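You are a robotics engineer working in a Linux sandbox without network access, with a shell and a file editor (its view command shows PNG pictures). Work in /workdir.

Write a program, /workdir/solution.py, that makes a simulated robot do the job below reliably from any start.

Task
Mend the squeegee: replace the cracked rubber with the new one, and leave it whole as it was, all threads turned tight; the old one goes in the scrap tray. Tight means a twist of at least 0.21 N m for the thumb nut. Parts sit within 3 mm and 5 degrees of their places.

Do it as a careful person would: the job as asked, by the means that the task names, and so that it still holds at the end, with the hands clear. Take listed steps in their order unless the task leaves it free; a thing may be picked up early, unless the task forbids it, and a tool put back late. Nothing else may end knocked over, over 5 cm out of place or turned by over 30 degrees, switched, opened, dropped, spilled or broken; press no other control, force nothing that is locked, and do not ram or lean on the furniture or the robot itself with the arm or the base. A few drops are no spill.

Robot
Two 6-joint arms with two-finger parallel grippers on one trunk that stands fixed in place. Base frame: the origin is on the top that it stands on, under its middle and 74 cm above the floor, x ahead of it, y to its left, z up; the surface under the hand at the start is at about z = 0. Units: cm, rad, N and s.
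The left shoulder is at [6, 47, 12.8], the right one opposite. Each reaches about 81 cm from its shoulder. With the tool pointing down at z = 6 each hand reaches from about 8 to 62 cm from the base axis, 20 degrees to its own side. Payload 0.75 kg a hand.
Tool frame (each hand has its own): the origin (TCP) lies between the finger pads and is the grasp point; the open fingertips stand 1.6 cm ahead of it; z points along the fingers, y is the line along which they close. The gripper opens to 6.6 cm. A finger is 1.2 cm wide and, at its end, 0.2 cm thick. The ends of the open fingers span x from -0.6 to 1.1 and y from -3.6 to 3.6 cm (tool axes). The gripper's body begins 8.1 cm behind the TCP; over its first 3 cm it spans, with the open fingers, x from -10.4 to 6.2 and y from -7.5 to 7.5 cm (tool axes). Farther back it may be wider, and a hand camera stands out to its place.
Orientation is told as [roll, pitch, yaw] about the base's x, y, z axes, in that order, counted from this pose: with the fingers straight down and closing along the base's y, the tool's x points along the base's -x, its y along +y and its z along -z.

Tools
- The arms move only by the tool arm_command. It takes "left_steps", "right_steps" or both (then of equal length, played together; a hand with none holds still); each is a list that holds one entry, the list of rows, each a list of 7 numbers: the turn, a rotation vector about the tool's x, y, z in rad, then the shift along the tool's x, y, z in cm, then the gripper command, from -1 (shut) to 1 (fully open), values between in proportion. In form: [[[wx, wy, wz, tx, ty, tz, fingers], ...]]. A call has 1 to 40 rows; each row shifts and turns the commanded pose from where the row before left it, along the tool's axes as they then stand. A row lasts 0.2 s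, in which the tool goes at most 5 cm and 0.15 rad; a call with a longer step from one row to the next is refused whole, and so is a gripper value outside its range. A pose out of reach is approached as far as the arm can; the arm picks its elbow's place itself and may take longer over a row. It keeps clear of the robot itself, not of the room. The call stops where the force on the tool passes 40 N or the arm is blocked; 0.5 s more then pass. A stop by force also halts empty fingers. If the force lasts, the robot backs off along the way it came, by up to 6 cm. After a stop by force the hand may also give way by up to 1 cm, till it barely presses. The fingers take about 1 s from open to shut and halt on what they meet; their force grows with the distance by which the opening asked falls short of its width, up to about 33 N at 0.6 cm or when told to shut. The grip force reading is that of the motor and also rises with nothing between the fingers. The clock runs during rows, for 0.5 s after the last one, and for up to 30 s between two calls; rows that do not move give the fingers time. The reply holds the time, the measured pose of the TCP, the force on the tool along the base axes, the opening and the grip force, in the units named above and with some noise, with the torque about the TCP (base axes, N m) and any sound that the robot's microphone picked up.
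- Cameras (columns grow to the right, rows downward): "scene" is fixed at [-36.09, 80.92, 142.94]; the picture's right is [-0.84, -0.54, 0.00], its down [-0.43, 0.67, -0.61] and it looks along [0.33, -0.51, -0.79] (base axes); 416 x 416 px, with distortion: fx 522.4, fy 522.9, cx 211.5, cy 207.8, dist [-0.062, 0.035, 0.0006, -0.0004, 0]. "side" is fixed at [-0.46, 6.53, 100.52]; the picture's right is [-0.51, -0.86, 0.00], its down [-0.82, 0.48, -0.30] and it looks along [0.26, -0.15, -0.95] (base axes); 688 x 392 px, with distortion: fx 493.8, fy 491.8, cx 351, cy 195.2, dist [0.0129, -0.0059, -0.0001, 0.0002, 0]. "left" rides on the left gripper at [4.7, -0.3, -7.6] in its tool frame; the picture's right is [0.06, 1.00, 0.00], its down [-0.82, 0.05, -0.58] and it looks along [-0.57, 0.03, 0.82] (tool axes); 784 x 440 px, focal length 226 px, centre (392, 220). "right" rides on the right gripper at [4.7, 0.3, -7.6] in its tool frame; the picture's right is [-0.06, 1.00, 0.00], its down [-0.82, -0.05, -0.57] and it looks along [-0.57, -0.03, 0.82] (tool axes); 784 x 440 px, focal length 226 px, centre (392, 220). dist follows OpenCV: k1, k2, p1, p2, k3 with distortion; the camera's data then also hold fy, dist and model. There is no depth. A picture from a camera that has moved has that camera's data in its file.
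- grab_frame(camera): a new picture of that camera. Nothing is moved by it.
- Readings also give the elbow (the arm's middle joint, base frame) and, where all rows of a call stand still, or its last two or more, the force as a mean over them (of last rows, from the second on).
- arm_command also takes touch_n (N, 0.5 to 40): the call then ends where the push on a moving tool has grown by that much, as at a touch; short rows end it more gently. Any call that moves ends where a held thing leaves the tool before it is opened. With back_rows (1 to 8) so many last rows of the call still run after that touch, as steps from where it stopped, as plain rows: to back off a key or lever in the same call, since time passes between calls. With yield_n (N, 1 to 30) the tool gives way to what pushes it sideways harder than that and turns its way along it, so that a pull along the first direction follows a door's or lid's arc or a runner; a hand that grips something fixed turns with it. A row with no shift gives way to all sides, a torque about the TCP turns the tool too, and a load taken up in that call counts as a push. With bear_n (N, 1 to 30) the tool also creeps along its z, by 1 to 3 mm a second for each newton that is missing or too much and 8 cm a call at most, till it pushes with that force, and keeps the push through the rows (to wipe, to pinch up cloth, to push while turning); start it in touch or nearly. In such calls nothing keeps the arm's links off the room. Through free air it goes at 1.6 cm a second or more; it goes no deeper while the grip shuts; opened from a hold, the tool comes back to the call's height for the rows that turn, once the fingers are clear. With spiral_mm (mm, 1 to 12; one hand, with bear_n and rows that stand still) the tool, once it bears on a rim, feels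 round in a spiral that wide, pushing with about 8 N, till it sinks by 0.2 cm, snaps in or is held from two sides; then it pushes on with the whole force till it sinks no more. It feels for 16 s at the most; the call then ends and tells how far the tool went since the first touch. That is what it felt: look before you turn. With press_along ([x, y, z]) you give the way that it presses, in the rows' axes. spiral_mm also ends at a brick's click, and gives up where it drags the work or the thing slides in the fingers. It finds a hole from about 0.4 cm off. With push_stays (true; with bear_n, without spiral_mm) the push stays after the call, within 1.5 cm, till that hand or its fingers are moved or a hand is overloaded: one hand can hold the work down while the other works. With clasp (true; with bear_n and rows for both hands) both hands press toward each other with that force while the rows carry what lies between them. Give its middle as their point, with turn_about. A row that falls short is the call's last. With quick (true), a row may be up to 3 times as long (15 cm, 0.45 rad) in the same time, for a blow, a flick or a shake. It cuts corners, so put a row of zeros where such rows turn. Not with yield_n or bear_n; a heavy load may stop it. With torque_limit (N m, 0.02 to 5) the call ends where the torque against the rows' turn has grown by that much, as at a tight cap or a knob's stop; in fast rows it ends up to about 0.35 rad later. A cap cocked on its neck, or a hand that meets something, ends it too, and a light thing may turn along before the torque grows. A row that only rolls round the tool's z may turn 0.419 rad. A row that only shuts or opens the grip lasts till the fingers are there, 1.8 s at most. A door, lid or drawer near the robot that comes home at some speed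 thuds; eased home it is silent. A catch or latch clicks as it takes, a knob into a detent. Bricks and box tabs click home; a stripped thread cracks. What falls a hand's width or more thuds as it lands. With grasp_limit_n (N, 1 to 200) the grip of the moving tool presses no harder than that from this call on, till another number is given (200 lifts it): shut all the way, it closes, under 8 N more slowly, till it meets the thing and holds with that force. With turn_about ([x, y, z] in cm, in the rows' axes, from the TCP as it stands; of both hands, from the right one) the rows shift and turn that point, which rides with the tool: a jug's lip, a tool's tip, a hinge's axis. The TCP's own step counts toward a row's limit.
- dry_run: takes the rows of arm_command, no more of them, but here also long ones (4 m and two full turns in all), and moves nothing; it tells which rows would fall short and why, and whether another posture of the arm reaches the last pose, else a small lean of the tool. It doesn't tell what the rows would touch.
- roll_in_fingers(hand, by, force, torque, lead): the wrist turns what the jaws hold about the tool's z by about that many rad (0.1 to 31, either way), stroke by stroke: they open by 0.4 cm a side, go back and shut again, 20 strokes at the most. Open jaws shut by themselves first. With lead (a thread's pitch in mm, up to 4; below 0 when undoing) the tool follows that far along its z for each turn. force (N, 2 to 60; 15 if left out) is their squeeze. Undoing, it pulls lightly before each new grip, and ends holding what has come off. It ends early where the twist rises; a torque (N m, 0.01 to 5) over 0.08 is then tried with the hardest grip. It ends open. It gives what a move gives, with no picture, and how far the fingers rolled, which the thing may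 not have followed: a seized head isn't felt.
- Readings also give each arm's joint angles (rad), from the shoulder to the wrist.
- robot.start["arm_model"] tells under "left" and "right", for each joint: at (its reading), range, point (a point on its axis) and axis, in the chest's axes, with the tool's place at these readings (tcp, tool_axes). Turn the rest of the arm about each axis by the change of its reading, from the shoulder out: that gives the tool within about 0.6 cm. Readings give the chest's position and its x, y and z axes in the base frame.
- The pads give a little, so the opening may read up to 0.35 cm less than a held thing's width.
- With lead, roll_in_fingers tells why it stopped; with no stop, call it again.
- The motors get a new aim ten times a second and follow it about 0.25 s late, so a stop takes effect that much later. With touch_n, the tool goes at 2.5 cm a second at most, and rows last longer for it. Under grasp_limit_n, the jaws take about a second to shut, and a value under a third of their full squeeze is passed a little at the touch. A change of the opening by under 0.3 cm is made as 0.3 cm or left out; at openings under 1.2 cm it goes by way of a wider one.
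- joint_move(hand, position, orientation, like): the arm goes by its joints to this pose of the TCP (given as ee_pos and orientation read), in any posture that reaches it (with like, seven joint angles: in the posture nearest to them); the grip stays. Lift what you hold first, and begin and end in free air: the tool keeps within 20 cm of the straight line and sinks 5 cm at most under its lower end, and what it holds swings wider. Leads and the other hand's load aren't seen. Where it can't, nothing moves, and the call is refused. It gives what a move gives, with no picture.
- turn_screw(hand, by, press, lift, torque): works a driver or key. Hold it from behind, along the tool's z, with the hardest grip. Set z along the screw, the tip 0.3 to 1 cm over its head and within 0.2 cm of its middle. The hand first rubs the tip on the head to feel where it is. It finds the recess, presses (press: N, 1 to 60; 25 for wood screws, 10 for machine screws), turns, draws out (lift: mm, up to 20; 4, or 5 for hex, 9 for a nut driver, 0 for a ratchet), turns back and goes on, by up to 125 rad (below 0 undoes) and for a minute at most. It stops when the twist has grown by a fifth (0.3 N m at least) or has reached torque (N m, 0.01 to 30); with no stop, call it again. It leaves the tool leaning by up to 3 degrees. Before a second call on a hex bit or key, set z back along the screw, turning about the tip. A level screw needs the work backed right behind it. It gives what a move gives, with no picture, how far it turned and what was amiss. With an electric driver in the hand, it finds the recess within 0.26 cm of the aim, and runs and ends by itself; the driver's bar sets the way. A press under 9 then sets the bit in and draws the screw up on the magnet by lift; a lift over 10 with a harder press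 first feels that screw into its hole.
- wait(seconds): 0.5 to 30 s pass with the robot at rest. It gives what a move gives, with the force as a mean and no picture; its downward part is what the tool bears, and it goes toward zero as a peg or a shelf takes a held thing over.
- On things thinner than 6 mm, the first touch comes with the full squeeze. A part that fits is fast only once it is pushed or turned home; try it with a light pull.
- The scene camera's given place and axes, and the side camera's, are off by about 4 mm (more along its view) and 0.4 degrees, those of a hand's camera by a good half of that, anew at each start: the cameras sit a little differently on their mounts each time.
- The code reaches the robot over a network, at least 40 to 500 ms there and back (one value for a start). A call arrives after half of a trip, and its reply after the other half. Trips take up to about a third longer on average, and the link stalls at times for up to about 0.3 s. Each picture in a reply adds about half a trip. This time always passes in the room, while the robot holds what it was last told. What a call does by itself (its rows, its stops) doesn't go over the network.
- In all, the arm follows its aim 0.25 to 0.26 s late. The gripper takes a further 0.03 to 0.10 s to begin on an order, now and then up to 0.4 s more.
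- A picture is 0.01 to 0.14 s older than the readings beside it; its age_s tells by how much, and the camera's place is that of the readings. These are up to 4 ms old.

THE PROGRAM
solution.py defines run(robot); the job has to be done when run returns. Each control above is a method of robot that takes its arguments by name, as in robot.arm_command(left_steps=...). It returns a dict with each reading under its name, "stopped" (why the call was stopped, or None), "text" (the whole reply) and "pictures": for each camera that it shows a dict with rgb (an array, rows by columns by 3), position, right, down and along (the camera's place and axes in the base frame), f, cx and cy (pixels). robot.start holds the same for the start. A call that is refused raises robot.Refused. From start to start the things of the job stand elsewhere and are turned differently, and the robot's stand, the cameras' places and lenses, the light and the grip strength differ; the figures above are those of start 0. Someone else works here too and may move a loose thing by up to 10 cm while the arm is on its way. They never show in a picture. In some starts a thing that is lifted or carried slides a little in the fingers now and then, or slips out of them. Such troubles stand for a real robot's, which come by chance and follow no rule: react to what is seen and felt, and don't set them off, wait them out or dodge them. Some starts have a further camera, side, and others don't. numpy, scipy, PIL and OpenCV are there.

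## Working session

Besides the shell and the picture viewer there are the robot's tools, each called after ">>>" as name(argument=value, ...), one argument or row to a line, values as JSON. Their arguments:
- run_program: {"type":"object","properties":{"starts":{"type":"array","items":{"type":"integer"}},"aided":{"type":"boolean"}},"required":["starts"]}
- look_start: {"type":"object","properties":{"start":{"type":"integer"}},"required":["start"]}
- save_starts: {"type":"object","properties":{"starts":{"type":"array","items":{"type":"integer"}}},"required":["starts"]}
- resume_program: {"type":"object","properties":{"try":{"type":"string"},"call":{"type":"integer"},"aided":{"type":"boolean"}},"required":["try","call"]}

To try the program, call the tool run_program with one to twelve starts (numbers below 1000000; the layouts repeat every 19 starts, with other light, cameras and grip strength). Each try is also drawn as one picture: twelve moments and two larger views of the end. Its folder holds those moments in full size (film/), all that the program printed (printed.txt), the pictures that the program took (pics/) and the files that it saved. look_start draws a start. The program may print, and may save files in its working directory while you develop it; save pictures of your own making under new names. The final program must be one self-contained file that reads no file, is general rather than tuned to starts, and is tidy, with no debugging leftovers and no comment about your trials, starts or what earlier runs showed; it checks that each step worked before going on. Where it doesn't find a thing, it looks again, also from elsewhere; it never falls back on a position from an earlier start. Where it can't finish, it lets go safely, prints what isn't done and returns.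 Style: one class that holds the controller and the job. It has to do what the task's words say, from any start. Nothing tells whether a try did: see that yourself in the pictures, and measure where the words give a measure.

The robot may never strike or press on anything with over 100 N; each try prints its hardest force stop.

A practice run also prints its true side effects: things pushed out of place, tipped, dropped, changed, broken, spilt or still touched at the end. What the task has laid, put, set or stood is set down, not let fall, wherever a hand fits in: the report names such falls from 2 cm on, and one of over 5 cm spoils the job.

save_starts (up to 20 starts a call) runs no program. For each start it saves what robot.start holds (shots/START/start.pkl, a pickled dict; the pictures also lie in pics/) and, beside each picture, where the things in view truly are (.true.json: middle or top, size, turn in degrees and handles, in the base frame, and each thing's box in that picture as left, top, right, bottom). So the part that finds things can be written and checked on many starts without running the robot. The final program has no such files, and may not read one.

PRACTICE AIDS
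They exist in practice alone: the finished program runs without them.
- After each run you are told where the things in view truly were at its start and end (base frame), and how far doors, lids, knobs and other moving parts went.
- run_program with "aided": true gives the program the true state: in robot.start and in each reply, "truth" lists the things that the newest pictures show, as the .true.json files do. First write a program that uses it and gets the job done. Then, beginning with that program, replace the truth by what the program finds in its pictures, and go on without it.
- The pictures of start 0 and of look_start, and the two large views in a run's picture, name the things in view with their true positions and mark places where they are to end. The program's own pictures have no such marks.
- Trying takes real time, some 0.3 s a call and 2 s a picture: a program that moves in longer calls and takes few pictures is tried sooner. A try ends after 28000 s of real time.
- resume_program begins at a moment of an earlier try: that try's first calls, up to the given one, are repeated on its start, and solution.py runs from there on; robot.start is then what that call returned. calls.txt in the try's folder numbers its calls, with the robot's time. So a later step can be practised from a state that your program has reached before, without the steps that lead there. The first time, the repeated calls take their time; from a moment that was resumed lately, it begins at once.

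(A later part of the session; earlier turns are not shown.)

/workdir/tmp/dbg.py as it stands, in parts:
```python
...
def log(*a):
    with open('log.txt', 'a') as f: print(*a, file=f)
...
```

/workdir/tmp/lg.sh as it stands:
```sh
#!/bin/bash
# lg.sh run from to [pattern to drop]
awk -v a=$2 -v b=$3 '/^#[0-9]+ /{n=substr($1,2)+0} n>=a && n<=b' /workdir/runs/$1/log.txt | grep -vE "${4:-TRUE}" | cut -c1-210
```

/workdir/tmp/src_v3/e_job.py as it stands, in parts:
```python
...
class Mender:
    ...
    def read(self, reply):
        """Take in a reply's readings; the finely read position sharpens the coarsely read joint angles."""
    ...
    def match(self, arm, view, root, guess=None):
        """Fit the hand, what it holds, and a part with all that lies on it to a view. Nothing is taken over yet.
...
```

```bash
cd /workdir && tmp/lg.sh 016_start0 334 413 "TRUE|fit |to \[|handle None|new handle|strip handle" | cut -c1-190
```

```text
#334 grab right
       nut0 handle [-5.0, 0.0, 3.32, -0.01, -0.01, -0.0]
== screw_down nut0 @334
== stroke_range nut0 @334
   -> ['right', np.float64(-2.85), np.float64(2.85)]
== approach right nut0 3.934359368209455 @334
#335 t=612.8 r 3  pos [27.65, -3.57, 8.84] q6 0.344 F [-0.8, -1.3, -1.1] Tz 0.03 gap 3.85 0.1   
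#336 t=619.4 r 28  pos [28.97, -8.06, 12.98] q6 -2.885 F [-1.6, -4.1, -3.0] Tz -0.03 gap 3.85 0.0   
== sight right handle @336
#337 grab right
       nut0 handle [-4.99, 0.0, 3.35, -0.01, 0.02, -0.0]
   -> True
#338 t=622.5 r 6  pos [27.45, -3.78, 8.99] q6 -2.855 F [-4.3, -9.0, -2.2] Tz -0.01 gap 3.85 0.0   
#339 grab right
       nut0 handle [-5.0, 0.0, 3.31, -0.01, 0.02, -0.0]
#340 t=625.3 r 7  pos [27.56, -3.68, 5.42] q6 -2.854 F [2.3, 4.5, 0.7] Tz -0.01 gap 3.85 0.1   
#341 grab right
       nut0 handle [-5.0, 0.0, 3.26, -0.01, 0.02, 0.0]
#342 t=627.7 r 5  pos [27.47, -3.77, 5.18] q6 -2.854 F [-1.2, -2.3, -2.6] Tz -0.01 gap 3.85 0.0   
#343 t=629.4 r 3  pos [27.47, -3.75, 5.21] q6 -2.854 F [-1.5, -2.7, 0.7] Tz -0.03 gap 2.66 33.2   
#344 t=630.8 r 3  pos [27.49, -3.75, 5.19] q6 -2.855 F [-2.1, -3.8, 5.4] Tz -0.01 gap 2.66 32.6   
#345 t=634.4 r 14 {'torque_limit': 0.15} pos [27.53, -3.85, 5.1] q6 2.838 F [-0.3, -1.8, 4.4] Tz -0.01 gap 2.66 32.8   
#346 t=635.7 r 2  pos [27.52, -3.85, 5.09] q6 2.84 F [2.1, 3.4, 0.0] Tz -0.07 gap 2.66 33.2   
#347 t=637.4 r 3  pos [27.52, -3.85, 5.1] q6 2.838 F [1.1, 4.2, -0.7] Tz -0.02 gap 3.85 0.1   
#348 t=641.0 r 14  pos [27.54, -3.87, 5.19] q6 -2.84 F [-2.4, -6.2, -1.8] Tz -0.01 gap 3.85 0.1   
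#349 grab right
       nut0 handle [-5.0, 0.0, 3.13, -0.0, 0.02, 0.0]
#350 t=643.4 r 3  pos [27.53, -3.83, 5.22] q6 -2.848 F [2.5, 5.7, 0.0] Tz -0.02 gap 2.69 33.4   
#351 t=644.9 r 3  pos [27.53, -3.83, 5.22] q6 -2.848 F [1.9, 4.8, 13.6] Tz -0.01 gap 2.69 33.3   
#352 t=648.9 r 14 {'torque_limit': 0.15} pos [27.52, -3.86, 5.1] q6 2.838 F [-2.0, -4.3, 1.5] Tz 0.08 gap 2.69 33.2   
#353 t=650.2 r 2  pos [27.49, -3.91, 5.1] q6 2.843 F [-0.9, -2.0, -0.3] Tz -0.07 gap 2.69 32.6   
#354 t=651.8 r 3  pos [27.49, -3.9, 5.13] q6 2.836 F [-2.2, -4.8, -3.9] Tz 0.03 gap 3.88 0.1   
#355 t=655.5 r 14  pos [27.52, -3.81, 5.19] q6 -2.84 F [0.7, 1.8, -0.4] Tz 0.01 gap 3.88 0.1   
#356 grab right
       nut0 handle [-5.0, 0.0, 3.02, -0.0, 0.02, 0.0]
#357 t=657.9 r 5  pos [27.48, -3.92, 5.03] q6 -2.847 F [0.8, 2.0, -1.0] Tz 0.03 gap 3.88 0.0   
#358 t=659.6 r 3  pos [27.47, -3.92, 5.04] q6 -2.847 F [2.6, 5.0, -0.7] Tz 0.0 gap 2.62 33.4   
#359 t=661.0 r 3  pos [27.53, -3.86, 5.01] q6 -2.847 F [-2.3, -4.8, 3.8] Tz -0.01 gap 2.52 33.0   
#360 t=664.6 r 14 {'torque_limit': 0.15} pos [27.52, -3.9, 4.89] q6 2.838 F [-0.4, -0.4, 4.0] Tz 0.05 gap 2.52 33.3   
#361 t=665.9 r 2  pos [27.51, -3.9, 4.88] q6 2.847 F [2.2, 4.0, -0.7] Tz 0.02 gap 2.52 32.5   
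#362 t=667.5 r 3  pos [27.51, -3.9, 4.89] q6 2.84 F [1.5, 4.8, -0.5] Tz -0.02 gap 3.92 0.0   
#363 t=671.2 r 14  pos [27.56, -3.93, 4.94] q6 -2.836 F [-2.1, -5.0, -2.7] Tz -0.01 gap 3.92 0.0   
#364 grab right
       nut0 handle [-5.0, 0.0, 2.91, 0.0, 0.02, 0.0]
#365 t=673.6 r 5  pos [27.43, -4.02, 4.99] q6 -2.836 F [-3.0, -5.4, -2.8] Tz 0.04 gap 3.92 0.1   
#366 t=675.5 r 3  pos [27.44, -4.0, 5.02] q6 -2.836 F [-1.8, -4.9, -0.9] Tz -0.02 gap 2.59 33.0   
#367 t=676.9 r 3  pos [27.45, -3.99, 5.01] q6 -2.836 F [1.4, 3.5, 13.3] Tz -0.01 gap 2.59 33.2   
#368 t=680.7 r 14 {'torque_limit': 0.15} pos [27.48, -4.06, 4.9] q6 2.845 F [1.0, 1.6, 7.4] Tz 0.07 gap 2.52 32.8   
#369 t=681.9 r 2  pos [27.48, -4.05, 4.9] q6 2.848 F [-2.1, -4.4, 0.2] Tz -0.01 gap 2.52 33.1   
#370 t=684.0 r 3  pos [27.46, -4.09, 4.92] q6 2.848 F [-3.8, -6.6, -1.3] Tz -0.01 gap 3.92 0.1   
#371 t=687.8 r 14  pos [27.49, -3.95, 4.94] q6 -2.843 F [0.2, 0.0, -1.8] Tz 0.01 gap 3.92 0.2   
#372 grab right
       nut0 handle [-5.0, 0.0, 2.79, 0.01, 0.03, 0.0]
#373 t=690.2 r 5  pos [27.3, -4.03, 4.79] q6 -2.843 F [-0.3, 0.8, -1.6] Tz -0.02 gap 3.92 0.1   
#374 t=691.8 r 3  pos [27.32, -4.05, 4.81] q6 -2.84 F [-1.3, -1.5, -0.3] Tz 0.04 gap 2.66 32.9   
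#375 t=693.2 r 3  pos [27.33, -4.06, 4.8] q6 -2.838 F [4.0, 6.9, 12.4] Tz -0.05 gap 2.66 33.0   
#376 t=701.7 r 38 {'torque_limit': 0.15} pos [27.33, -4.19, 4.64] q6 2.841 F [-1.8, -2.7, 8.1] Tz 0.05 gap 2.62 32.8   
#377 t=703.0 r 2  pos [27.32, -4.19, 4.63] q6 2.845 F [-0.6, -0.4, -0.4] Tz 0.02 gap 2.62 32.7   
#378 t=704.7 r 3  pos [27.33, -4.18, 4.65] q6 2.845 F [-0.1, 0.2, -1.8] Tz -0.06 gap 3.85 0.0   
#379 t=708.3 r 14  pos [27.4, -4.12, 4.76] q6 -2.838 F [2.1, 3.0, -0.8] Tz 0.0 gap 3.85 0.0   
#380 grab right
       nut0 handle [-5.0, -0.0, 2.72, 0.0, 0.02, -0.0]
#381 t=710.6 r 3  pos [27.38, -4.1, 4.76] q6 -2.847 F [1.9, 5.8, 0.9] Tz 0.01 gap 2.69 33.2   
#382 t=712.0 r 3  pos [27.38, -4.11, 4.76] q6 -2.847 F [2.7, 6.3, 13.1] Tz 0.0 gap 2.69 33.1   
#383 t=720.5 r 38 {'torque_limit': 0.15} pos [27.4, -4.16, 4.62] q6 2.847 F [-1.7, -3.0, 6.1] Tz 0.07 gap 2.69 33.1   
#384 t=721.7 r 2  pos [27.4, -4.15, 4.61] q6 2.848 F [1.0, -0.2, 0.7] Tz 0.01 gap 2.69 32.8   
#385 t=723.3 r 3  pos [27.39, -4.15, 4.62] q6 2.848 F [0.6, -0.2, -1.7] Tz 0.0 gap 3.88 0.1   
#386 t=727.1 r 14  pos [27.43, -4.18, 4.69] q6 -2.843 F [1.0, 1.8, 0.2] Tz -0.03 gap 3.88 0.0   
#387 grab right
       nut0 handle [-5.0, 0.0, 2.61, -0.0, 0.02, -0.0]
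#388 t=729.6 r 3  pos [27.42, -4.16, 4.7] q6 -2.847 F [2.3, 4.8, 0.2] Tz 0.01 gap 2.62 33.3   
#389 t=731.0 r 3  pos [27.42, -4.16, 4.71] q6 -2.845 F [-0.3, -1.2, 8.4] Tz 0.03 gap 2.62 33.0   
#390 t=737.8 r 38 {'torque_limit': 0.15} pos [27.36, -4.13, 4.62] q6 1.349 F [0.5, 0.7, 1.9] Tz -0.17 gap 2.52 33.2 STOP stopped in row 30 (right hand): the torque grew by the amount asked; 
#391 t=739.0 r 2  pos [27.35, -4.12, 4.62] q6 1.339 F [-0.3, -0.8, 1.0] Tz -0.06 gap 2.48 33.3   
#392 t=740.7 r 3  pos [27.43, -4.16, 4.57] q6 1.337 F [1.6, 4.2, 2.1] Tz -0.08 gap 3.88 0.1   
#393 t=743.8 r 11  pos [27.4, -4.17, 4.57] q6 -2.854 F [-2.4, -4.9, -1.0] Tz 0.01 gap 3.88 0.0   
#394 grab right
       nut0 handle [-4.99, 0.0, 2.55, -0.01, 0.03, 0.0]
#395 t=746.0 r 3  pos [27.45, -4.17, 4.59] q6 -2.859 F [-1.4, -0.7, -0.2] Tz 0.0 gap 2.66 33.5   
== nip_up right 2.85 @395
#396 t=747.4 r 3  pos [27.46, -4.17, 4.58] q6 -2.871 F [-0.3, 1.3, 18.6] Tz -0.1 gap 2.66 33.3   
#397 t=748.6 r 2  pos [27.46, -4.16, 4.57] q6 -2.827 F [-1.1, -2.8, 15.7] Tz 0.02 gap 2.66 32.7   
#398 t=750.0 r 2  pos [27.55, -4.11, 4.48] q6 -2.773 F [1.8, 5.3, 14.9] Tz -0.06 gap 2.55 33.0   
#399 t=751.3 r 2  pos [27.57, -4.1, 4.47] q6 -2.728 F [0.7, 1.7, 14.0] Tz 0.03 gap 2.52 33.1   
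#400 t=752.5 r 2  pos [27.57, -4.11, 4.46] q6 -2.674 F [-1.9, -4.5, 10.1] Tz 0.06 gap 2.52 33.2   
#401 t=753.7 r 2  pos [27.58, -4.11, 4.46] q6 -2.621 F [-1.4, -4.2, 10.8] Tz 0.05 gap 2.52 33.0   
#402 t=754.9 r 2  pos [27.58, -4.12, 4.46] q6 -2.58 F [-1.8, -5.6, 10.9] Tz 0.02 gap 2.52 32.9   
#403 t=756.1 r 2  pos [27.58, -4.12, 4.46] q6 -2.529 F [-1.4, -4.5, 9.9] Tz 0.07 gap 2.52 32.7   
#404 t=757.4 r 2  pos [27.58, -4.13, 4.45] q6 -2.484 F [0.8, 1.8, 13.3] Tz 0.11 gap 2.52 33.1   
#405 t=758.7 r 2  pos [27.58, -4.13, 4.45] q6 -2.431 F [-2.1, -4.2, 10.5] Tz 0.15 gap 2.52 33.0   
#406 t=759.9 r 2  pos [27.58, -4.13, 4.44] q6 -2.389 F [-1.9, -3.9, 11.9] Tz 0.13 gap 2.52 33.3   
#407 t=761.1 r 2  pos [27.58, -4.13, 4.43] q6 -2.335 F [-3.5, -8.4, 9.5] Tz 0.12 gap 2.48 33.3   
#408 t=762.4 r 2  pos [27.58, -4.13, 4.43] q6 -2.295 F [-0.8, -3.4, 9.3] Tz 0.32 gap 2.48 33.4   
#409 t=763.6 r 2  pos [27.58, -4.13, 4.42] q6 -2.244 F [-3.1, -8.4, 8.1] Tz 0.28 gap 2.48 33.5   
#410 t=764.9 r 2  pos [27.57, -4.12, 4.41] q6 -2.208 F [-2.4, -4.0, 9.1] Tz 0.37 gap 2.48 32.5   
   -> True
#411 t=766.3 r 2  pos [27.54, -4.16, 4.42] q6 -2.217 F [-1.0, -2.8, -0.1] Tz -0.11 gap 2.48 33.0   
#412 t=768.0 r 3  pos [27.55, -4.16, 4.42] q6 -2.217 F [-0.7, -1.6, 0.3] Tz -0.01 gap 3.88 0.0   
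#413 t=770.2 r 7  pos [27.54, -4.19, 8.32] q6 -2.231 F [-2.1, -3.6, -2.6] Tz -0.01 gap 3.88 0.0   
== deliver nut1 @413
== plan nut1 .. @413
   -> ['right', np.float64(3.1203752572402257), True]
== approach right nut1 3.1203752572402257 @413
```

```bash
cd /workdir && cat > tmp/nip.py <<'E'
import re,sys
for run in sys.argv[1:]:
    L=open(f'/workdir/runs/{run}/log.txt').read().split('\n')
    print('---',run)
    i=0; cur=None
    for l in L:
        if l.startswith('== screw_down'): print(l); 
        if l.startswith('== nip_up'): cur=[]
        m=re.match(r'#(\d+) .* q6 (\S+) F \[.*, (\S+)\] Tz (\S+) gap (\S+)',l)
        if m and 'torque_limit' in l and 'STOP' in l: print('   stop',m.group(1),m.group(2),m.group(4))
        if cur is not None and m: cur.append(m.groups())
        if cur is not None and l.startswith('   ->'):
            print('   nip',cur[0][0],'Fz',cur[0][2],cur[-1][2],' '.join(c[3] for c in cur),'gap',cur[0][4],cur[-1][4],l); cur=None
E
python tmp/nip.py 016_start0 016_start9 016_start3
```

```text
--- 016_start0
== screw_down nut0 @334
   stop 390 1.349 -0.17
   nip 396 Fz 18.6 9.1 -0.1 0.02 -0.06 0.03 0.06 0.05 0.02 0.07 0.11 0.15 0.13 0.12 0.32 0.28 0.37 gap 2.66 2.48    -> True
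== screw_down nut1 @459
   stop 515 1.97 -0.15
   nip 521 Fz 18.4 14.5 -0.08 0.04 0.0 0.02 0.01 -0.03 0.0 0.07 0.08 0.05 0.09 0.07 0.06 0.05 0.07 0.1 0.17 gap 2.52 2.48    -> False
   stop 545 -2.827 -0.26
   nip 551 Fz 16.8 17.7 -0.01 0.13 0.11 0.16 0.28 0.26 0.31 0.48 0.28 gap 2.48 2.52    -> True
== screw_down nut0 @562
   nip 572 Fz 12.2 10.1 0.08 0.16 0.37 0.45 0.48 gap 2.55 2.52    -> True
== screw_down nut1 @579
   nip 589 Fz 20.0 9.8 -0.06 0.11 0.05 0.01 0.11 0.11 0.22 0.25 0.5 0.53 0.52 gap 2.69 2.52    -> True
--- 016_start9
== screw_down nut0 @411
   stop 466 1.913 -0.21
   nip 474 Fz 16.1 10.9 -0.12 0.02 -0.01 0.06 0.08 0.05 0.05 0.05 0.11 0.16 0.23 0.29 0.39 0.12 0.43 0.49 0.52 gap 2.52 2.52    -> True
== screw_down nut1 @528
   stop 583 1.951 -0.26
   nip 589 Fz 20.6 10.8 -0.18 0.03 0.04 0.09 0.05 0.04 0.03 0.03 0.06 0.04 0.04 0.15 0.16 0.07 0.17 0.22 0.32 gap 2.52 2.5    -> False
   stop 613 -2.796 -0.23
   nip 619 Fz 21.8 13.7 -0.2 0.1 0.32 0.44 0.48 gap 2.52 2.52    -> True
== screw_down nut0 @626
   nip 639 Fz 13.3 13.6 0.03 0.3 0.45 0.4 gap 2.56 2.56    -> True
== screw_down nut1 @645
   nip 655 Fz 21.2 13.7 -0.09 0.11 0.34 0.43 0.48 gap 2.52 2.52    -> True
--- 016_start3
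== screw_down nut0 @373
   stop 430 1.532 -0.2
   nip 436 Fz 22.2 14.4 0.01 0.02 0.12 0.09 0.08 0.1 0.14 0.12 0.12 0.14 0.09 0.13 0.14 0.12 0.15 0.18 0.21 gap 2.67 2.67    -> False
   stop 459 -2.653 -0.23
   nip 467 Fz 21.1 7.7 -0.01 0.17 0.27 0.23 0.17 0.28 0.04 0.08 0.08 0.15 0.22 0.3 0.35 0.45 gap 2.67 2.5    -> True
== screw_down nut1 @520
   stop 577 2.456 0.04
   nip 583 Fz 22.9 16.3 -0.02 0.02 0.04 0.0 0.23 0.22 0.34 0.23 0.25 0.1 0.08 -0.02 0.05 0.24 0.14 0.12 0.09 gap 2.67 2.52    -> False
   stop 607 -2.717 -0.27
   nip 613 Fz 24.5 17.4 -0.2 -0.18 -0.09 0.13 0.33 0.39 0.63 gap 2.6 2.52    -> True
== screw_down nut0 @622
   nip 633 Fz 18.4 13.5 0.03 0.19 0.25 0.2 0.26 0.45 0.44 gap 2.6 2.62    -> True
== screw_down nut1 @642
   nip 653 Fz 24.7 13.8 -0.22 -0.09 -0.02 0.17 0.38 0.48 0.59 gap 2.6 2.5    -> True
```

```bash
cd /workdir && tmp/lg.sh 016_start0 292 304 "xxx" | grep -v "TRUE \(scrap\|cracked\|new\|squee\)"| cut -c1-190; echo; tmp/lg.sh 016_start0 413 422 "xxx" | grep -v "TRUE \(scrap\|cracked\|new\|squee\)"| cut -c1-190; grep -n "free_spot" -A4 runs/016_start0/log.txt | grep -- "->"
```

```text
#292 grab right
      TRUE clamp strip [25.3, -7.4, 2.2] -108.0 0 [1.8, 2.6]
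      TRUE thumb nut [13.1, -14.0, 0.8] -8.0 0 [0.0, 1.5]
      TRUE thumb nut [20.4, -21.4, 0.8] 7.0 0 [0.0, 1.5]
   fit handle  {'handle': '35/35+25/44', 'new': '29/41+8/8', 'strip': '104/106+26/37'} tool [-0.01 -0.01  0.03 -0.   -0.   -0.  ]
       handle None [25.8, -7.64, 0.0, -0.09, -0.01, -107.72]
       new handle [0.04, -1.35, 0.89, 0.01, -0.02, 0.25]
       strip handle [-0.03, -0.05, 1.81, 0.01, 0.0, 0.17]
== deliver nut0 @292
== plan nut0 .. @292
   -> ['right', np.float64(1.3066675266778878), True]
== approach right nut0 1.3066675266778878 @292
#293 t=546.6 r 3  pos [25.94, -8.19, 8.8] q6 -0.222 F [-0.7, -1.0, -0.9] Tz -0.02 gap 3.92 0.0   
#294 t=549.1 r 8  pos [13.78, -16.34, 13.27] q6 0.003 F [0.7, 2.7, -0.5] Tz 0.03 gap 3.92 0.0   
     to [ 13.27 -15.91  13.  ] miss [-2.5 -1.4 -2.9] mm [  8. -16.   3.]
== sight right nut0 @294
#295 grab right
      TRUE clamp strip [25.3, -7.4, 2.2] -108.0 0 [1.8, 2.6]
      TRUE thumb nut [13.1, -14.0, 0.8] -8.0 0 [0.0, 1.5]
      TRUE thumb nut [20.4, -21.4, 0.8] 7.0 0 [0.0, 1.5]
   fit nut0  {'nut0': '0/0+76/76'} tool [ 0.04 -0.02 -0.04  0.    0.    0.  ]
   fit nut0 guess {'nut0': '0/0+72/74'} tool [-0.02  0.02 -0.03  0.   -0.   -0.  ]
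       nut0 None [13.64, -14.43, -0.0, 0.0, -0.0, -134.94]
   -> True
#296 t=551.9 r 6  pos [14.02, -14.98, 8.71] q6 -0.009 F [-0.8, 0.4, -1.1] Tz -0.03 gap 3.92 0.1   
     to [ 13.64 -14.43   8.7 ] miss [-0.6 -0.7 -0.9] mm [ 4. -3. -7.]
#297 t=554.1 r 7  pos [14.01, -14.95, 5.58] q6 0.0 F [0.7, 3.5, -1.7] Tz -0.04 gap 3.92 0.0   
     to [ 13.64 -14.43   5.67] miss [-1.  -0.6  0.1] mm [ 4. -1.  2.]
#298 grab right
      TRUE clamp strip [25.3, -7.4, 2.2] -108.0 0 [1.8, 2.6]
      TRUE thumb nut [15.9, -5.5, 0.8] -17.0 0 [0.0, 1.5]
      TRUE thumb nut [20.4, -21.4, 0.8] 7.0 0 [0.0, 1.5]
   fit nut0  {'nut0': '0/0+0/73'} tool [0. 0. 0. 0. 0. 0.]
!! TROUBLE in approach the first thumb nut doesn't show where it should be
== recover @298
#299 t=557.0 r 7  pos [14.04, -15.04, 8.87] q6 0.005 F [-0.5, 2.2, -0.4] Tz 0.03 gap 3.92 0.1   
     to [ 13.71 -14.34   8.7 ] miss [ 0.9 -0.5 -2.3] mm [ 5. -4.  1.]
== deliver nut0 @299
== plan nut0 .. @299
   -> ['right', np.float64(1.3100040831701814), True]
== approach right nut0 1.3100040831701814 @299
#300 t=558.5 r 3  pos [14.05, -15.0, 8.86] q6 0.005 F [0.7, 2.4, 1.3] Tz 0.01 gap 3.92 0.1   
#301 t=560.5 r 6  pos [13.48, -16.48, 13.04] q6 0.005 F [1.5, 1.4, -0.5] Tz 0.01 gap 3.92 0.0   
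     to [ 13.25 -15.88  13.  ] miss [ 0.3  0.7 -0.9] mm [ 5. -6.  5.]
== sight right nut0 @301
#302 grab right
      TRUE clamp strip [25.3, -7.4, 2.2] -108.0 0 [1.8, 2.6]
      TRUE thumb nut [15.9, -5.5, 0.8] -17.0 0 [0.0, 1.5]
      TRUE thumb nut [20.4, -21.4, 0.8] 7.0 0 [0.0, 1.5]
   fit nut0  {'nut0': '0/0+0/76'} tool [0. 0. 0. 0. 0. 0.]
   fit nut0 guess {'nut0': '0/0+72/74'} tool [-0.03  0.02 -0.05  0.   -0.   -0.  ]
       nut0 None [21.08, -21.71, -0.0, 0.0, -0.0, -134.9]
   -> True
!! TROUBLE in approach the first thumb nut has been moved
== recover @302
== deliver nut0 @302
== plan nut0 .. @302
   -> ['right', np.float64(0.7870880826664743), True]
== approach right nut0 0.7870880826664743 @302
#303 t=562.6 r 3  pos [13.48, -16.48, 13.05] q6 0.007 F [-0.1, 0.3, -1.4] Tz -0.01 gap 3.92 0.2   
#304 t=565.5 r 10  pos [19.81, -23.31, 12.9] q6 0.225 F [0.3, 2.6, -1.2] Tz -0.04 gap 3.92 0.0   
     to [ 20.02 -22.78  13.  ] miss [1.4 2.  0.2] mm [-6. -2.  1.]
== sight right nut0 @304

#413 t=770.2 r 7  pos [27.54, -4.19, 8.32] q6 -2.231 F [-2.1, -3.6, -2.6] Tz -0.01 gap 3.88 0.0   
     to [27.36 -3.56  8.7 ] miss [-0.3  0.3  2.6] mm [ -5.   2. -15.]
== deliver nut1 @413
== plan nut1 .. @413
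   -> ['right', np.float64(3.1203752572402257), True]
== approach right nut1 3.1203752572402257 @413
#414 t=771.8 r 3  pos [27.54, -4.18, 8.33] q6 -2.231 F [0.1, 0.2, -1.1] Tz 0.01 gap 3.88 0.0   
#415 t=774.6 r 10  pos [22.49, -22.39, 13.24] q6 -2.176 F [0.7, 2.1, 0.3] Tz -0.01 gap 3.88 0.1   
     to [ 22.44 -21.92  13.  ] miss [ 0.7 -0.3 -3.4] mm [11.  3. -4.]
== sight right nut1 @415
#416 grab right
      TRUE clamp strip [25.6, -8.1, 2.2] -104.0 0 [1.8, 2.6]
      TRUE thumb nut [15.9, -5.5, 0.8] -17.0 0 [0.0, 1.5]
      TRUE thumb nut [26.9, -3.3, 3.3] -57.0 0 [2.6, 4.1]
   fit nut1  {'nut1': '0/0+0/76'} tool [0. 0. 0. 0. 0. 0.]
   -> False
!! TROUBLE in approach the second thumb nut isn't where it was
== recover @416
== find nut1 @416
#417 t=778.5 r 12  pos [21.63, -23.77, 13.12] q6 -1.124 F [-1.5, -2.4, -2.4] Tz 0.03 gap 3.88 0.0   
     to [ 21.66 -23.2   13.  ] miss [ 0.6  0.4 -2.1] mm [10. -4. -4.]
== sight right nut1 @417
#418 grab right
      TRUE clamp strip [25.6, -8.1, 2.2] -104.0 0 [1.8, 2.6]
      TRUE thumb nut [15.9, -5.5, 0.8] -17.0 0 [0.0, 1.5]
      TRUE thumb nut [26.9, -3.3, 3.3] -57.0 0 [2.6, 4.1]
   fit nut1  {'nut1': '0/0+0/76'} tool [0. 0. 0. 0. 0. 0.]
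   -> False
#419 grab scene
#420 grab side
#421 t=787.3 r 29  pos [16.09, -4.78, 12.66] q6 2.25 F [1.3, 3.0, 0.6] Tz 0.03 gap 3.88 0.1   
     to [15.62 -4.29 13.  ] miss [0.2 1.3 2.5] mm [ 3. -5. -1.]
== sight right nut1 @421
#422 grab right
      TRUE clamp strip [25.6, -8.1, 2.2] -104.0 0 [1.8, 2.6]
      TRUE thumb nut [15.9, -5.5, 0.8] -17.0 0 [0.0, 1.5]
      TRUE thumb nut [26.9, -3.3, 3.3] -57.0 0 [2.6, 4.1]
   fit nut1  {'nut1': '0/0+76/76'} tool [ 0.01  0.03 -0.07 -0.    0.    0.  ]
   fit nut1 guess {'nut1': '0/0+76/76'} tool [-0.01  0.03 -0.06 -0.    0.    0.  ]
       nut1 None [16.39, -5.93, -0.0, 0.0, -0.0, 39.89]
   -> True
== deliver nut1 @422
== plan nut1 .. @422
   -> ['right', np.float64(5.408662468211115), True]
== approach right nut1 5.408662468211115 @422
319-   -> [13.5, -14.5, 0.0, 0.0, 0.0, -135.89]
565-   -> [21.0, -22.0, 0.0, 0.0, 0.0, -152.84]
664-   -> [18.5, -0.5, 0.0, 0.0, 0.0, -107.71]
```

```bash
cd /workdir && tmp/lg.sh 016_start9 312 346 "TRUE (scrap|cracked|new|squee)|new handle|strip handle" | cut -c1-200
```

```text
#312 t=540.2 r 7  pos [33.59, -10.9, 2.0] q6 -0.609 F [-1.7, -2.1, -1.3] Tz 0.09 gap 3.92 0.0   
     to [ 33.86 -10.89   2.17] miss [-0.8  0.2 -0.4] mm [-5. -4.  0.]
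#313 grab right
      TRUE clamp strip [19.6, -10.5, 2.2] -83.0 0 [1.8, 2.6]
      TRUE thumb nut [33.4, -10.8, 0.8] 62.0 0 [0.0, 1.5]
      TRUE thumb nut [11.5, -22.1, 0.8] 72.0 0 [0.0, 1.5]
   fit nut0  {'nut0': '0/0+69/71'} tool [ 0.03 -0.01 -0.    0.    0.    0.  ]
       nut0 None [33.88, -10.87, -0.0, -0.0, -0.0, -90.95]
#314 t=542.1 r 3  pos [33.6, -10.88, 2.01] q6 -0.609 F [-0.1, -1.3, -0.1] Tz -0.01 gap 2.5 32.8   
#315 t=545.3 r 12  pos [33.57, -10.91, 6.89] q6 -0.607 F [1.9, 1.0, -2.2] Tz 0.01 gap 2.5 32.9   
     to [ 33.87 -10.79   7.53] miss [0.4 0.8 4.3] mm [-7.  7.  1.]
#316 grab right
      TRUE clamp strip [19.6, -10.5, 2.2] -83.0 0 [1.8, 2.6]
      TRUE thumb nut [33.3, -10.8, 5.6] 64.0 1 [4.9, 6.4]
      TRUE thumb nut [11.5, -22.1, 0.8] 72.0 0 [0.0, 1.5]
   fit right  {'nut0': '0/0+43/47'} tool [ 0.  0.  0. -0.  0. -0.]
       nut0 right [0.15, -0.03, 2.12, 179.89, -2.32, -179.99]
== slip_on right nut0 @316
== peek right nut0 handle .. @316
#317 t=547.6 r 6  pos [33.6, -10.8, 8.32] q6 -0.607 F [6.1, 7.9, 0.8] Tz -0.02 gap 2.5 32.8   
     to [ 33.79 -10.81   8.7 ] miss [-1.1 -0.2  1.6] mm [-3. -3.  2.]
#318 t=550.0 r 8  pos [19.85, -7.65, 8.7] q6 -0.461 F [0.7, -0.8, -3.2] Tz 0.02 gap 2.5 33.3   
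     to [19.75 -7.5   8.86] miss [-0.1 -1.6 -0.7] mm [ 8. -0.  1.]
#319 grab right
      TRUE clamp strip [19.6, -10.5, 2.2] -83.0 0 [1.8, 2.6]
      TRUE thumb nut [19.4, -7.4, 7.5] 73.0 2 [6.7, 8.3]
      TRUE thumb nut [11.5, -22.1, 0.8] 72.0 0 [0.0, 1.5]
   fit right  {'nut0': '0/0+47/47'} tool [ 0.  0.  0.  0.  0. -0.]
       nut0 right [0.22, -0.01, 2.02, 180.0, -3.06, -179.99]
== sight right handle @319
#320 grab right
      TRUE clamp strip [19.6, -10.5, 2.2] -83.0 0 [1.8, 2.6]
      TRUE thumb nut [19.4, -7.4, 7.5] 73.0 2 [6.7, 8.3]
      TRUE thumb nut [11.5, -22.1, 0.8] 72.0 0 [0.0, 1.5]
   fit handle  {'handle': '35/35+0/0', 'new': '30/30+1/1', 'strip': '48/48+3/3', 'nut0': '0/0+47/47'} tool [-0.02  0.01  0.05  0.   -0.   -0.  ]
   fit handle guess {'handle': '33/33+0/9', 'new': '29/29+0/0', 'strip': '45/45+0/14', 'nut0': '0/0+47/47'} tool [ 0.01 -0.01  0.05  0.    0.   -0.  ]
   fit handle guess {'handle': '29/29+0/16', 'new': '35/66+0/0', 'strip': '0/56+6/14', 'nut0': '0/0+47/47'} tool [ 0.06  0.    0.01 -0.   -0.    0.  ]
       handle None [20.13, -10.55, 0.0, -0.15, 0.05, -83.37]
       nut0 right [0.27, -0.01, 1.98, -179.95, -3.83, -179.99] on handle [-2.93, 0.12, 6.89, -0.35, 1.45, 179.96]
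   -> True
#321 t=553.0 r 5  pos [19.42, -5.63, 8.63] q6 -0.442 F [-0.3, -3.0, -2.9] Tz -0.01 gap 2.5 32.5   
     to [19.54 -5.46  8.7 ] miss [-0.3  0.6 -1.3] mm [ 4. -1.  6.]
#322 t=554.9 r 6  pos [19.52, -5.65, 6.76] q6 -0.459 F [0.9, 1.9, -2.3] Tz 0.0 gap 2.5 32.8   
     to [19.54 -5.46  7.11] miss [ 0.1 -0.6  1.5] mm [-3.  2. -1.]
#323 grab right
      TRUE clamp strip [19.6, -10.5, 2.2] -83.0 0 [1.8, 2.6]
      TRUE thumb nut [19.1, -5.4, 5.5] 73.0 3 [4.7, 6.4]
      TRUE thumb nut [11.5, -22.1, 0.8] 72.0 0 [0.0, 1.5]
   fit handle  {'handle': '31/32+0/0', 'new': '26/26+0/0', 'strip': '40/40+0/0', 'nut0': '0/0+47/47'} tool [ 0.   -0.01  0.03  0.    0.   -0.  ]
       handle None [20.13, -10.56, 0.0, -0.15, 0.05, -83.35]
       nut0 right [0.31, 0.01, 1.91, -179.78, -4.18, -179.99] on handle [-4.95, 0.05, 5.01, 0.32, 0.51, -179.91]
#324 t=557.0 r 5  pos [19.52, -5.79, 6.3] q6 -0.452 F [-0.3, -1.2, -2.7] Tz 0.01 gap 2.5 33.1   
     to [19.54 -5.43  6.55] miss [ 1.8 -0.5  0.5] mm [4. 5. 0.]
#325 t=558.9 r 5  pos [19.5, -5.55, 6.54] q6 -0.452 F [2.3, 2.1, -0.9] Tz 0.01 gap 2.5 33.2   
     to [19.54 -5.43  6.55] miss [-0.8 -0.6 -1.7] mm [ 3. -3.  2.]
#326 t=560.6 r 5  pos [19.4, -5.65, 6.31] q6 -0.456 F [0.0, 1.2, -3.4] Tz -0.07 gap 2.5 32.8   
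     to [19.54 -5.43  6.55] miss [0.2 0.5 0.5] mm [-3. -0.  1.]
#327 grab right
      TRUE clamp strip [19.6, -10.5, 2.2] -83.0 0 [1.8, 2.6]
      TRUE thumb nut [19.0, -5.4, 5.1] 73.0 4 [4.2, 6.0]
      TRUE thumb nut [11.5, -22.1, 0.8] 72.0 0 [0.0, 1.5]
   fit handle  {'handle': '30/31+0/0', 'new': '25/25+0/0', 'strip': '38/38+0/0', 'nut0': '0/0+47/47'} tool [ 0.    0.01  0.01  0.    0.   -0.  ]
       handle None [20.14, -10.55, 0.0, -0.15, 0.05, -83.33]
       nut0 right [0.33, 0.01, 1.88, -179.63, -4.54, -179.99] on handle [-4.95, -0.1, 4.59, 0.33, 0.37, 179.92]
#328 t=562.8 r 5  pos [19.51, -5.66, 6.31] q6 -0.457 F [1.5, 3.7, -1.1] Tz 0.01 gap 2.5 33.0   
     to [19.56 -5.41  6.52] miss [ 0.6 -0.3  0.2] mm [ 3.  3. -3.]
#329 t=564.5 r 5  pos [19.51, -5.48, 6.37] q6 -0.459 F [0.5, -0.2, -3.1] Tz -0.01 gap 2.5 33.3   
     to [19.56 -5.41  6.52] miss [-1.2 -0.5 -0.3] mm [ 4. -4. -4.]
#330 t=566.2 r 5  pos [19.46, -5.64, 6.31] q6 -0.454 F [0.6, 1.2, -2.2] Tz -0.05 gap 2.5 33.5   
     to [19.56 -5.41  6.52] miss [0.4 0.2 0.2] mm [-2. -2.  5.]
#331 grab right
      TRUE clamp strip [19.6, -10.5, 2.2] -83.0 0 [1.8, 2.6]
      TRUE thumb nut [19.1, -5.4, 5.1] 73.0 4 [4.2, 6.0]
      TRUE thumb nut [11.5, -22.1, 0.8] 72.0 0 [0.0, 1.5]
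   fit handle  {'handle': '30/31+0/0', 'new': '45/45+0/0', 'strip': '38/38+0/0', 'nut0': '0/0+47/47'} tool [-0.01 -0.01 -0.06 -0.   -0.    0.  ]
       handle None [20.14, -10.56, 0.0, -0.14, 0.05, -83.4]
       nut0 right [0.35, 0.02, 1.86, -179.49, -4.77, -179.99] on handle [-4.96, -0.02, 4.68, 0.4, 0.1, 179.73]
#332 t=568.9 r 8  pos [19.46, -5.57, 6.26] q6 -0.454 F [0.5, 2.0, 11.6] Tz 0.01 gap 2.48 33.0   
     to [19.55 -5.4   5.66] miss [-1.  -0.2 -8.6] mm [ 7. -9. -3.]
#333 grab right
      TRUE clamp strip [19.6, -10.5, 2.2] -83.0 0 [1.8, 2.6]
      TRUE thumb nut [19.1, -5.3, 5.1] 74.0 2 [4.3, 5.9]
      TRUE thumb nut [11.5, -22.1, 0.8] 72.0 0 [0.0, 1.5]
   fit handle  {'handle': '31/31+0/0', 'new': '25/25+0/0', 'strip': '38/38+0/0', 'nut0': '0/0+46/46'} tool [ 0.01  0.    0.04  0.    0.   -0.  ]
       handle None [20.15, -10.56, 0.0, -0.15, 0.05, -83.37]
       nut0 right [0.33, 0.02, 1.91, -179.35, -6.23, 179.99] on handle [-5.06, 0.01, 4.52, -0.42, 0.96, -179.86]
== peek right nut0 handle .. @333
#334 t=571.4 r 6  pos [19.41, -5.86, 8.46] q6 -0.454 F [-1.3, -5.6, -2.9] Tz -0.03 gap 2.48 33.3   
     to [19.55 -5.38  8.7 ] miss [2.9 1.1 0.2] mm [ 1.  3. -3.]
#335 t=573.1 r 5  pos [19.63, -7.64, 8.45] q6 -0.483 F [-2.2, -3.3, -4.7] Tz -0.03 gap 2.48 33.1   
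     to [19.8  -7.44  8.7 ] miss [-0.   0.8  0.4] mm [ 0. -1.  3.]
#336 grab right
      TRUE clamp strip [19.6, -10.5, 2.2] -83.0 0 [1.8, 2.6]
      TRUE thumb nut [19.3, -7.4, 7.3] 73.0 2 [6.5, 8.1]
      TRUE thumb nut [11.5, -22.1, 0.8] 72.0 0 [0.0, 1.5]
   fit right  {'nut0': '0/0+46/46'} tool [ 0.  0.  0.  0.  0. -0.]
       nut0 right [0.34, 0.02, 1.91, -179.31, -6.54, 179.99]
== sight right handle @336
#337 grab right
      TRUE clamp strip [19.6, -10.5, 2.2] -83.0 0 [1.8, 2.6]
      TRUE thumb nut [19.3, -7.4, 7.3] 73.0 2 [6.5, 8.1]
      TRUE thumb nut [11.5, -22.1, 0.8] 72.0 0 [0.0, 1.5]
   fit handle  {'handle': '35/35+0/0', 'new': '29/29+0/0', 'strip': '43/44+0/0', 'nut0': '0/0+46/46'} tool [ 0.   -0.02  0.02  0.    0.   -0.  ]
   fit handle guess {'handle': '31/31+0/14', 'new': '28/28+0/0', 'strip': '44/44+0/15', 'nut0': '0/0+46/46'} tool [-0.   -0.02  0.02  0.    0.   -0.  ]
   fit handle guess {'handle': '28/28+0/16', 'new': '34/65+0/1', 'strip': '0/57+5/15', 'nut0': '0/0+46/46'} tool [ 0.07 -0.   -0.01 -0.   -0.    0.  ]
       handle None [20.13, -10.56, 0.0, -0.15, 0.05, -83.46]
       nut0 right [0.35, 0.02, 1.9, -179.26, -6.62, 179.99] on handle [-3.0, -0.06, 6.73, 0.01, 0.35, 180.0]
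   -> True
#338 t=576.1 r 5  pos [19.53, -5.65, 8.52] q6 -0.466 F [-0.2, 1.1, -1.8] Tz -0.05 gap 2.48 32.5   
     to [19.56 -5.47  8.7 ] miss [ 0.1 -0.8 -0.3] mm [ 1.  1. -3.]
#339 t=578.0 r 6  pos [19.39, -5.78, 6.86] q6 -0.464 F [-1.4, -2.3, -2.2] Tz -0.03 gap 2.48 32.9   
     to [19.56 -5.47  7.05] miss [ 1.1  0.6 -0.3] mm [ 3.  1. -2.]
#340 grab right
      TRUE clamp strip [19.6, -10.5, 2.2] -83.0 0 [1.8, 2.6]
      TRUE thumb nut [19.0, -5.5, 5.7] 73.0 3 [4.9, 6.5]
      TRUE thumb nut [11.5, -22.1, 0.8] 72.0 0 [0.0, 1.5]
   fit handle  {'handle': '31/32+0/0', 'new': '26/26+0/0', 'strip': '40/40+1/1', 'nut0': '0/0+46/46'} tool [ 0.   -0.    0.01  0.    0.   -0.  ]
       handle None [20.14, -10.55, 0.0, -0.15, 0.05, -83.4]
       nut0 right [0.36, 0.02, 1.89, -179.23, -6.69, 179.98] on handle [-4.86, -0.08, 5.15, -0.12, 0.14, 179.98]
#341 t=580.2 r 5  pos [19.37, -5.56, 6.33] q6 -0.468 F [0.6, 3.1, -1.0] Tz -0.01 gap 2.48 32.8   
     to [19.56 -5.45  6.54] miss [-0.9  0.6  0.1] mm [-2. -2.  1.]
#342 t=581.9 r 5  pos [19.45, -5.66, 6.31] q6 -0.466 F [1.4, 2.5, -0.6] Tz 0.05 gap 2.48 33.0   
     to [19.56 -5.45  6.54] miss [ 0.2 -0.1  0.2] mm [1. 1. 1.]
#343 grab right
      TRUE clamp strip [19.6, -10.5, 2.2] -83.0 0 [1.8, 2.6]
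      TRUE thumb nut [19.1, -5.3, 5.1] 73.0 3 [4.3, 6.0]
      TRUE thumb nut [11.5, -22.1, 0.8] 72.0 0 [0.0, 1.5]
   fit handle  {'handle': '30/32+0/0', 'new': '25/25+0/0', 'strip': '38/38+0/0', 'nut0': '0/0+46/46'} tool [-0.01 -0.01  0.    0.   -0.   -0.  ]
       handle None [20.14, -10.54, 0.0, -0.15, 0.05, -83.32]
       nut0 right [0.36, 0.02, 1.88, -179.21, -6.78, 179.98] on handle [-4.98, 0.03, 4.6, -0.09, 0.12, 179.88]
#344 t=584.7 r 8  pos [19.49, -5.54, 6.24] q6 -0.469 F [2.1, 3.4, 10.8] Tz -0.01 gap 2.48 32.5   
     to [19.55 -5.45  5.68] miss [-1.8 -1.  -7.5] mm [  2. -10.   5.]
#345 grab right
      TRUE clamp strip [19.6, -10.5, 2.2] -83.0 0 [1.8, 2.6]
      TRUE thumb nut [19.1, -5.3, 5.1] 73.0 3 [4.2, 5.9]
      TRUE thumb nut [11.5, -22.1, 0.8] 72.0 0 [0.0, 1.5]
   fit handle  {'handle': '30/31+0/0', 'new': '45/45+0/0', 'strip': '37/37+1/1', 'nut0': '0/0+46/46'} tool [-0.01  0.02 -0.06 -0.   -0.    0.  ]
       handle None [20.15, -10.52, 0.0, -0.15, 0.05, -83.47]
       nut0 right [0.36, 0.02, 1.89, -179.16, -6.82, 179.98] on handle [-5.09, 0.04, 4.6, 0.2, -0.51, 179.79]
== peek right nut0 handle .. @345
#346 t=587.0 r 6  pos [19.6, -5.45, 8.44] q6 -0.459 F [-0.4, -1.1, -2.2] Tz 0.0 gap 2.48 33.0   
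     to [19.61 -5.35  8.7 ] miss [-0.7 -0.9 -0.2] mm [ 5. -0.  3.]
```

```bash
cd /workdir && tmp/lg.sh 016_start3 285 312 "TRUE (scrap|cracked|new|squee|thumb)|new handle|strip handle" | cut -c1-200
```

```text
#285 grab right
      TRUE clamp strip [29.8, -23.2, 0.4] -83.0 0 [0.0, 0.8]
      TRUE lid [57.0, 79.0, 8.1] -80.0 0 [7.7, 8.6]
   fit handle  {'handle': '33/33+57/66', 'new': '107/107+33/45'} tool [-0.01 -0.01  0.02  0.   -0.   -0.  ]
       handle None [9.08, -19.11, 0.0, -0.14, 0.1, -82.76]
== deliver strip @285
== plan strip .. @285
   -> ['right', np.float64(1.6965317055497997), True]
== approach right strip 1.6965317055497997 @285
#286 t=509.0 r 3  pos [7.97, -19.54, 8.79] q6 -0.166 F [0.2, 0.0, -1.0] Tz -0.02 gap 3.6 0.1   
#287 t=511.6 r 10  pos [29.75, -24.73, 12.96] q6 -0.946 F [-4.1, -3.0, -2.6] Tz -0.05 gap 3.6 0.1   
     to [ 30.09 -24.79  13.  ] miss [-1.8  3.7  1.1] mm [-11.  -8.  -5.]
== sight right strip @287
#288 grab right
      TRUE clamp strip [29.8, -23.2, 0.4] -83.0 0 [0.0, 0.8]
      TRUE lid [57.0, 79.0, 8.1] -80.0 0 [7.7, 8.6]
   fit strip  {'strip': '120/120+46/48'} tool [-0.04  0.01 -0.07  0.   -0.   -0.  ]
   fit strip guess {'strip': '24/86+0/30'} tool [-0.02 -0.04  0.01  0.   -0.   -0.  ]
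       strip None [29.92, -23.31, -0.0, 0.0, -0.01, -82.84]
   -> True
#289 t=514.0 r 6  pos [29.79, -23.43, 8.66] q6 -0.909 F [-2.7, -1.4, -1.8] Tz 0.02 gap 3.6 0.0   
     to [ 29.92 -23.31   8.7 ] miss [-0.2  1.9  0.3] mm [-6. -4. -3.]
#290 t=516.3 r 7  pos [29.99, -23.34, 5.33] q6 -0.897 F [0.1, 0.6, -0.7] Tz 0.01 gap 3.6 0.1   
     to [ 29.92 -23.31   5.39] miss [-0.7 -0.3  0.5] mm [-2.  1.  4.]
#291 grab right
      TRUE clamp strip [29.8, -23.2, 0.4] -83.0 0 [0.0, 0.8]
      TRUE lid [57.0, 79.0, 8.1] -80.0 0 [7.7, 8.6]
   fit strip  {'strip': '104/104+42/48'} tool [ 0.01 -0.   -0.05  0.   -0.    0.  ]
       strip None [29.91, -23.31, -0.0, 0.0, -0.01, -82.75]
#292 t=518.8 r 7  pos [30.06, -23.23, 1.9] q6 -0.911 F [0.1, -2.1, -1.0] Tz 0.01 gap 3.6 0.1   
     to [ 29.91 -23.31   1.89] miss [-1.5 -1.3 -0.4] mm [-3. -7.  3.]
#293 grab right
      TRUE clamp strip [29.8, -23.2, 0.4] -83.0 0 [0.0, 0.8]
      TRUE lid [57.0, 79.0, 8.1] -80.0 0 [7.7, 8.6]
   fit strip  {'strip': '97/100+41/48'} tool [ 0.02 -0.02 -0.02  0.    0.   -0.  ]
       strip None [29.88, -23.31, -0.0, 0.0, -0.01, -82.84]
#294 t=520.9 r 5  pos [29.92, -23.26, 1.82] q6 -0.909 F [-2.7, -1.7, -2.8] Tz 0.04 gap 3.6 0.1   
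     to [ 29.88 -23.31   1.89] miss [-1.2 -0.3  0.4] mm [-5. -2. -2.]
#295 t=522.6 r 3  pos [29.96, -23.24, 1.82] q6 -0.908 F [3.4, 2.5, 0.8] Tz -0.02 gap 2.4 32.8   
#296 t=524.9 r 12  pos [30.02, -23.18, 4.78] q6 -0.909 F [-0.9, 0.1, 0.4] Tz 0.03 gap 0.0 26.0 STOP stopped in row 6 (right hand): the held thing left the tool; the commanded pose is now the measured 
!! TROUBLE in deliver the right arm was stopped (stopped in row 6 (right hand): the held thing left the tool; the commanded pose is now the measured one)
== recover @296
#297 t=526.4 r 3  pos [30.06, -23.22, 4.78] q6 -0.908 F [2.4, 0.8, 0.5] Tz -0.03 gap 1.1 0.0   
#298 t=528.5 r 7  pos [30.08, -23.26, 8.49] q6 -0.901 F [3.0, 1.7, -0.6] Tz 0.05 gap 1.1 0.0   
     to [ 30.03 -23.14   8.7 ] miss [ 0.3 -0.1  1.9] mm [-1.  8.  1.]
== find strip @298
#299 t=532.4 r 16  pos [28.35, -23.42, 13.12] q6 0.696 F [1.3, 3.2, 2.0] Tz -0.03 gap 1.1 0.1   
     to [ 28.45 -23.42  13.  ] miss [ 1.6  1.2 -1.4] mm [-6.  1. -1.]
== sight right strip @299
#300 grab right
      TRUE clamp strip [29.8, -23.2, 0.4] -83.0 0 [0.0, 0.8]
      TRUE lid [57.0, 79.0, 8.1] -80.0 0 [7.7, 8.6]
   fit strip  {'strip': '119/120+46/56'} tool [-0.    0.01 -0.01 -0.    0.    0.  ]
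   fit strip guess {'strip': '1/79+13/56'} tool [-0.05 -0.01 -0.01 -0.   -0.    0.  ]
       strip None [29.95, -23.32, -0.0, 0.0, -0.01, -83.07]
   -> True
== deliver strip @300
== plan strip .. @300
   -> ['right', np.float64(1.6918109568451953), True]
== approach right strip 1.6918109568451953 @300
#301 t=534.5 r 3  pos [28.39, -23.52, 13.08] q6 0.696 F [2.5, 2.2, 1.5] Tz 0.0 gap 3.6 0.1   
#302 t=538.4 r 16  pos [30.27, -24.98, 12.81] q6 -0.939 F [1.7, 1.3, 0.9] Tz 0.01 gap 3.6 0.0   
     to [ 30.14 -24.81  13.  ] miss [ 0.8 -0.7  1.6] mm [-1.  1.  1.]
== sight right strip @302
#303 grab right
      TRUE clamp strip [29.8, -23.2, 0.4] -83.0 0 [0.0, 0.8]
      TRUE lid [57.0, 79.0, 8.1] -80.0 0 [7.7, 8.6]
   fit strip  {'strip': '120/120+54/56'} tool [ 0.01 -0.03 -0.05  0.   -0.    0.  ]
   fit strip guess {'strip': '24/86+0/40'} tool [-0.02 -0.    0.01  0.   -0.   -0.  ]
       strip None [29.93, -23.28, -0.0, 0.01, -0.01, -83.09]
   -> True
#304 t=540.9 r 6  pos [29.76, -23.42, 8.63] q6 -0.897 F [-3.5, -1.5, -2.3] Tz 0.0 gap 3.6 0.1   
     to [ 29.93 -23.28   8.7 ] miss [ 0.1  1.9 -0. ] mm [-3.  0.  0.]
#305 t=543.0 r 7  pos [30.04, -23.46, 5.28] q6 -0.899 F [0.1, -0.9, -1.6] Tz -0.03 gap 3.6 0.0   
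     to [ 29.93 -23.28   5.39] miss [ 0.9 -1.   0.4] mm [1. 1. 2.]
#306 grab right
      TRUE clamp strip [29.8, -23.2, 0.4] -83.0 0 [0.0, 0.8]
      TRUE lid [57.0, 79.0, 8.1] -80.0 0 [7.7, 8.6]
   fit strip  {'strip': '105/105+46/48'} tool [ 0.03 -0.01  0.   -0.    0.    0.  ]
       strip None [29.9, -23.25, -0.0, 0.01, -0.0, -83.06]
#307 t=545.4 r 7  pos [29.81, -23.33, 1.82] q6 -0.901 F [-2.0, -2.0, -1.0] Tz -0.06 gap 3.6 0.0   
     to [ 29.9  -23.25   1.89] miss [-0.1  0.8  0.3] mm [-2. -2. -1.]
#308 grab right
      TRUE clamp strip [29.8, -23.2, 0.4] -83.0 0 [0.0, 0.8]
      TRUE lid [57.0, 79.0, 8.1] -80.0 0 [7.7, 8.6]
   fit strip  {'strip': '96/100+40/48'} tool [ 0.   -0.02  0.03 -0.    0.   -0.  ]
       strip None [29.87, -23.26, -0.0, 0.0, 0.01, -83.07]
#309 t=547.2 r 3  pos [29.85, -23.36, 1.84] q6 -0.897 F [-0.5, -1.6, 0.5] Tz -0.02 gap 2.4 32.8   
#310 t=550.4 r 12  pos [29.76, -23.27, 6.99] q6 -0.897 F [3.3, 2.7, -2.1] Tz 0.02 gap 2.4 33.6   
     to [ 29.86 -23.27   7.17] miss [-1.1  1.   1.7] mm [-4.  3. -4.]
#311 grab right
      TRUE clamp strip [29.6, -23.1, 5.6] -83.0 0 [5.1, 6.0]
      TRUE lid [57.0, 79.0, 8.1] -80.0 0 [7.7, 8.6]
   fit right  {'strip': '52/83+32/48'} tool [ 0.  0.  0.  0. -0.  0.]
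       strip right [-0.06, 0.0, 1.88, -179.94, -0.22, 0.05]
== slip_on right strip @311
#312 t=552.6 r 6  pos [29.66, -23.28, 8.62] q6 -0.895 F [3.9, 2.2, -0.6] Tz 0.0 gap 2.4 32.4   
     to [ 29.74 -23.17   8.7 ] miss [-0.1  1.1  0.5] mm [-0.  1. -0.]
```

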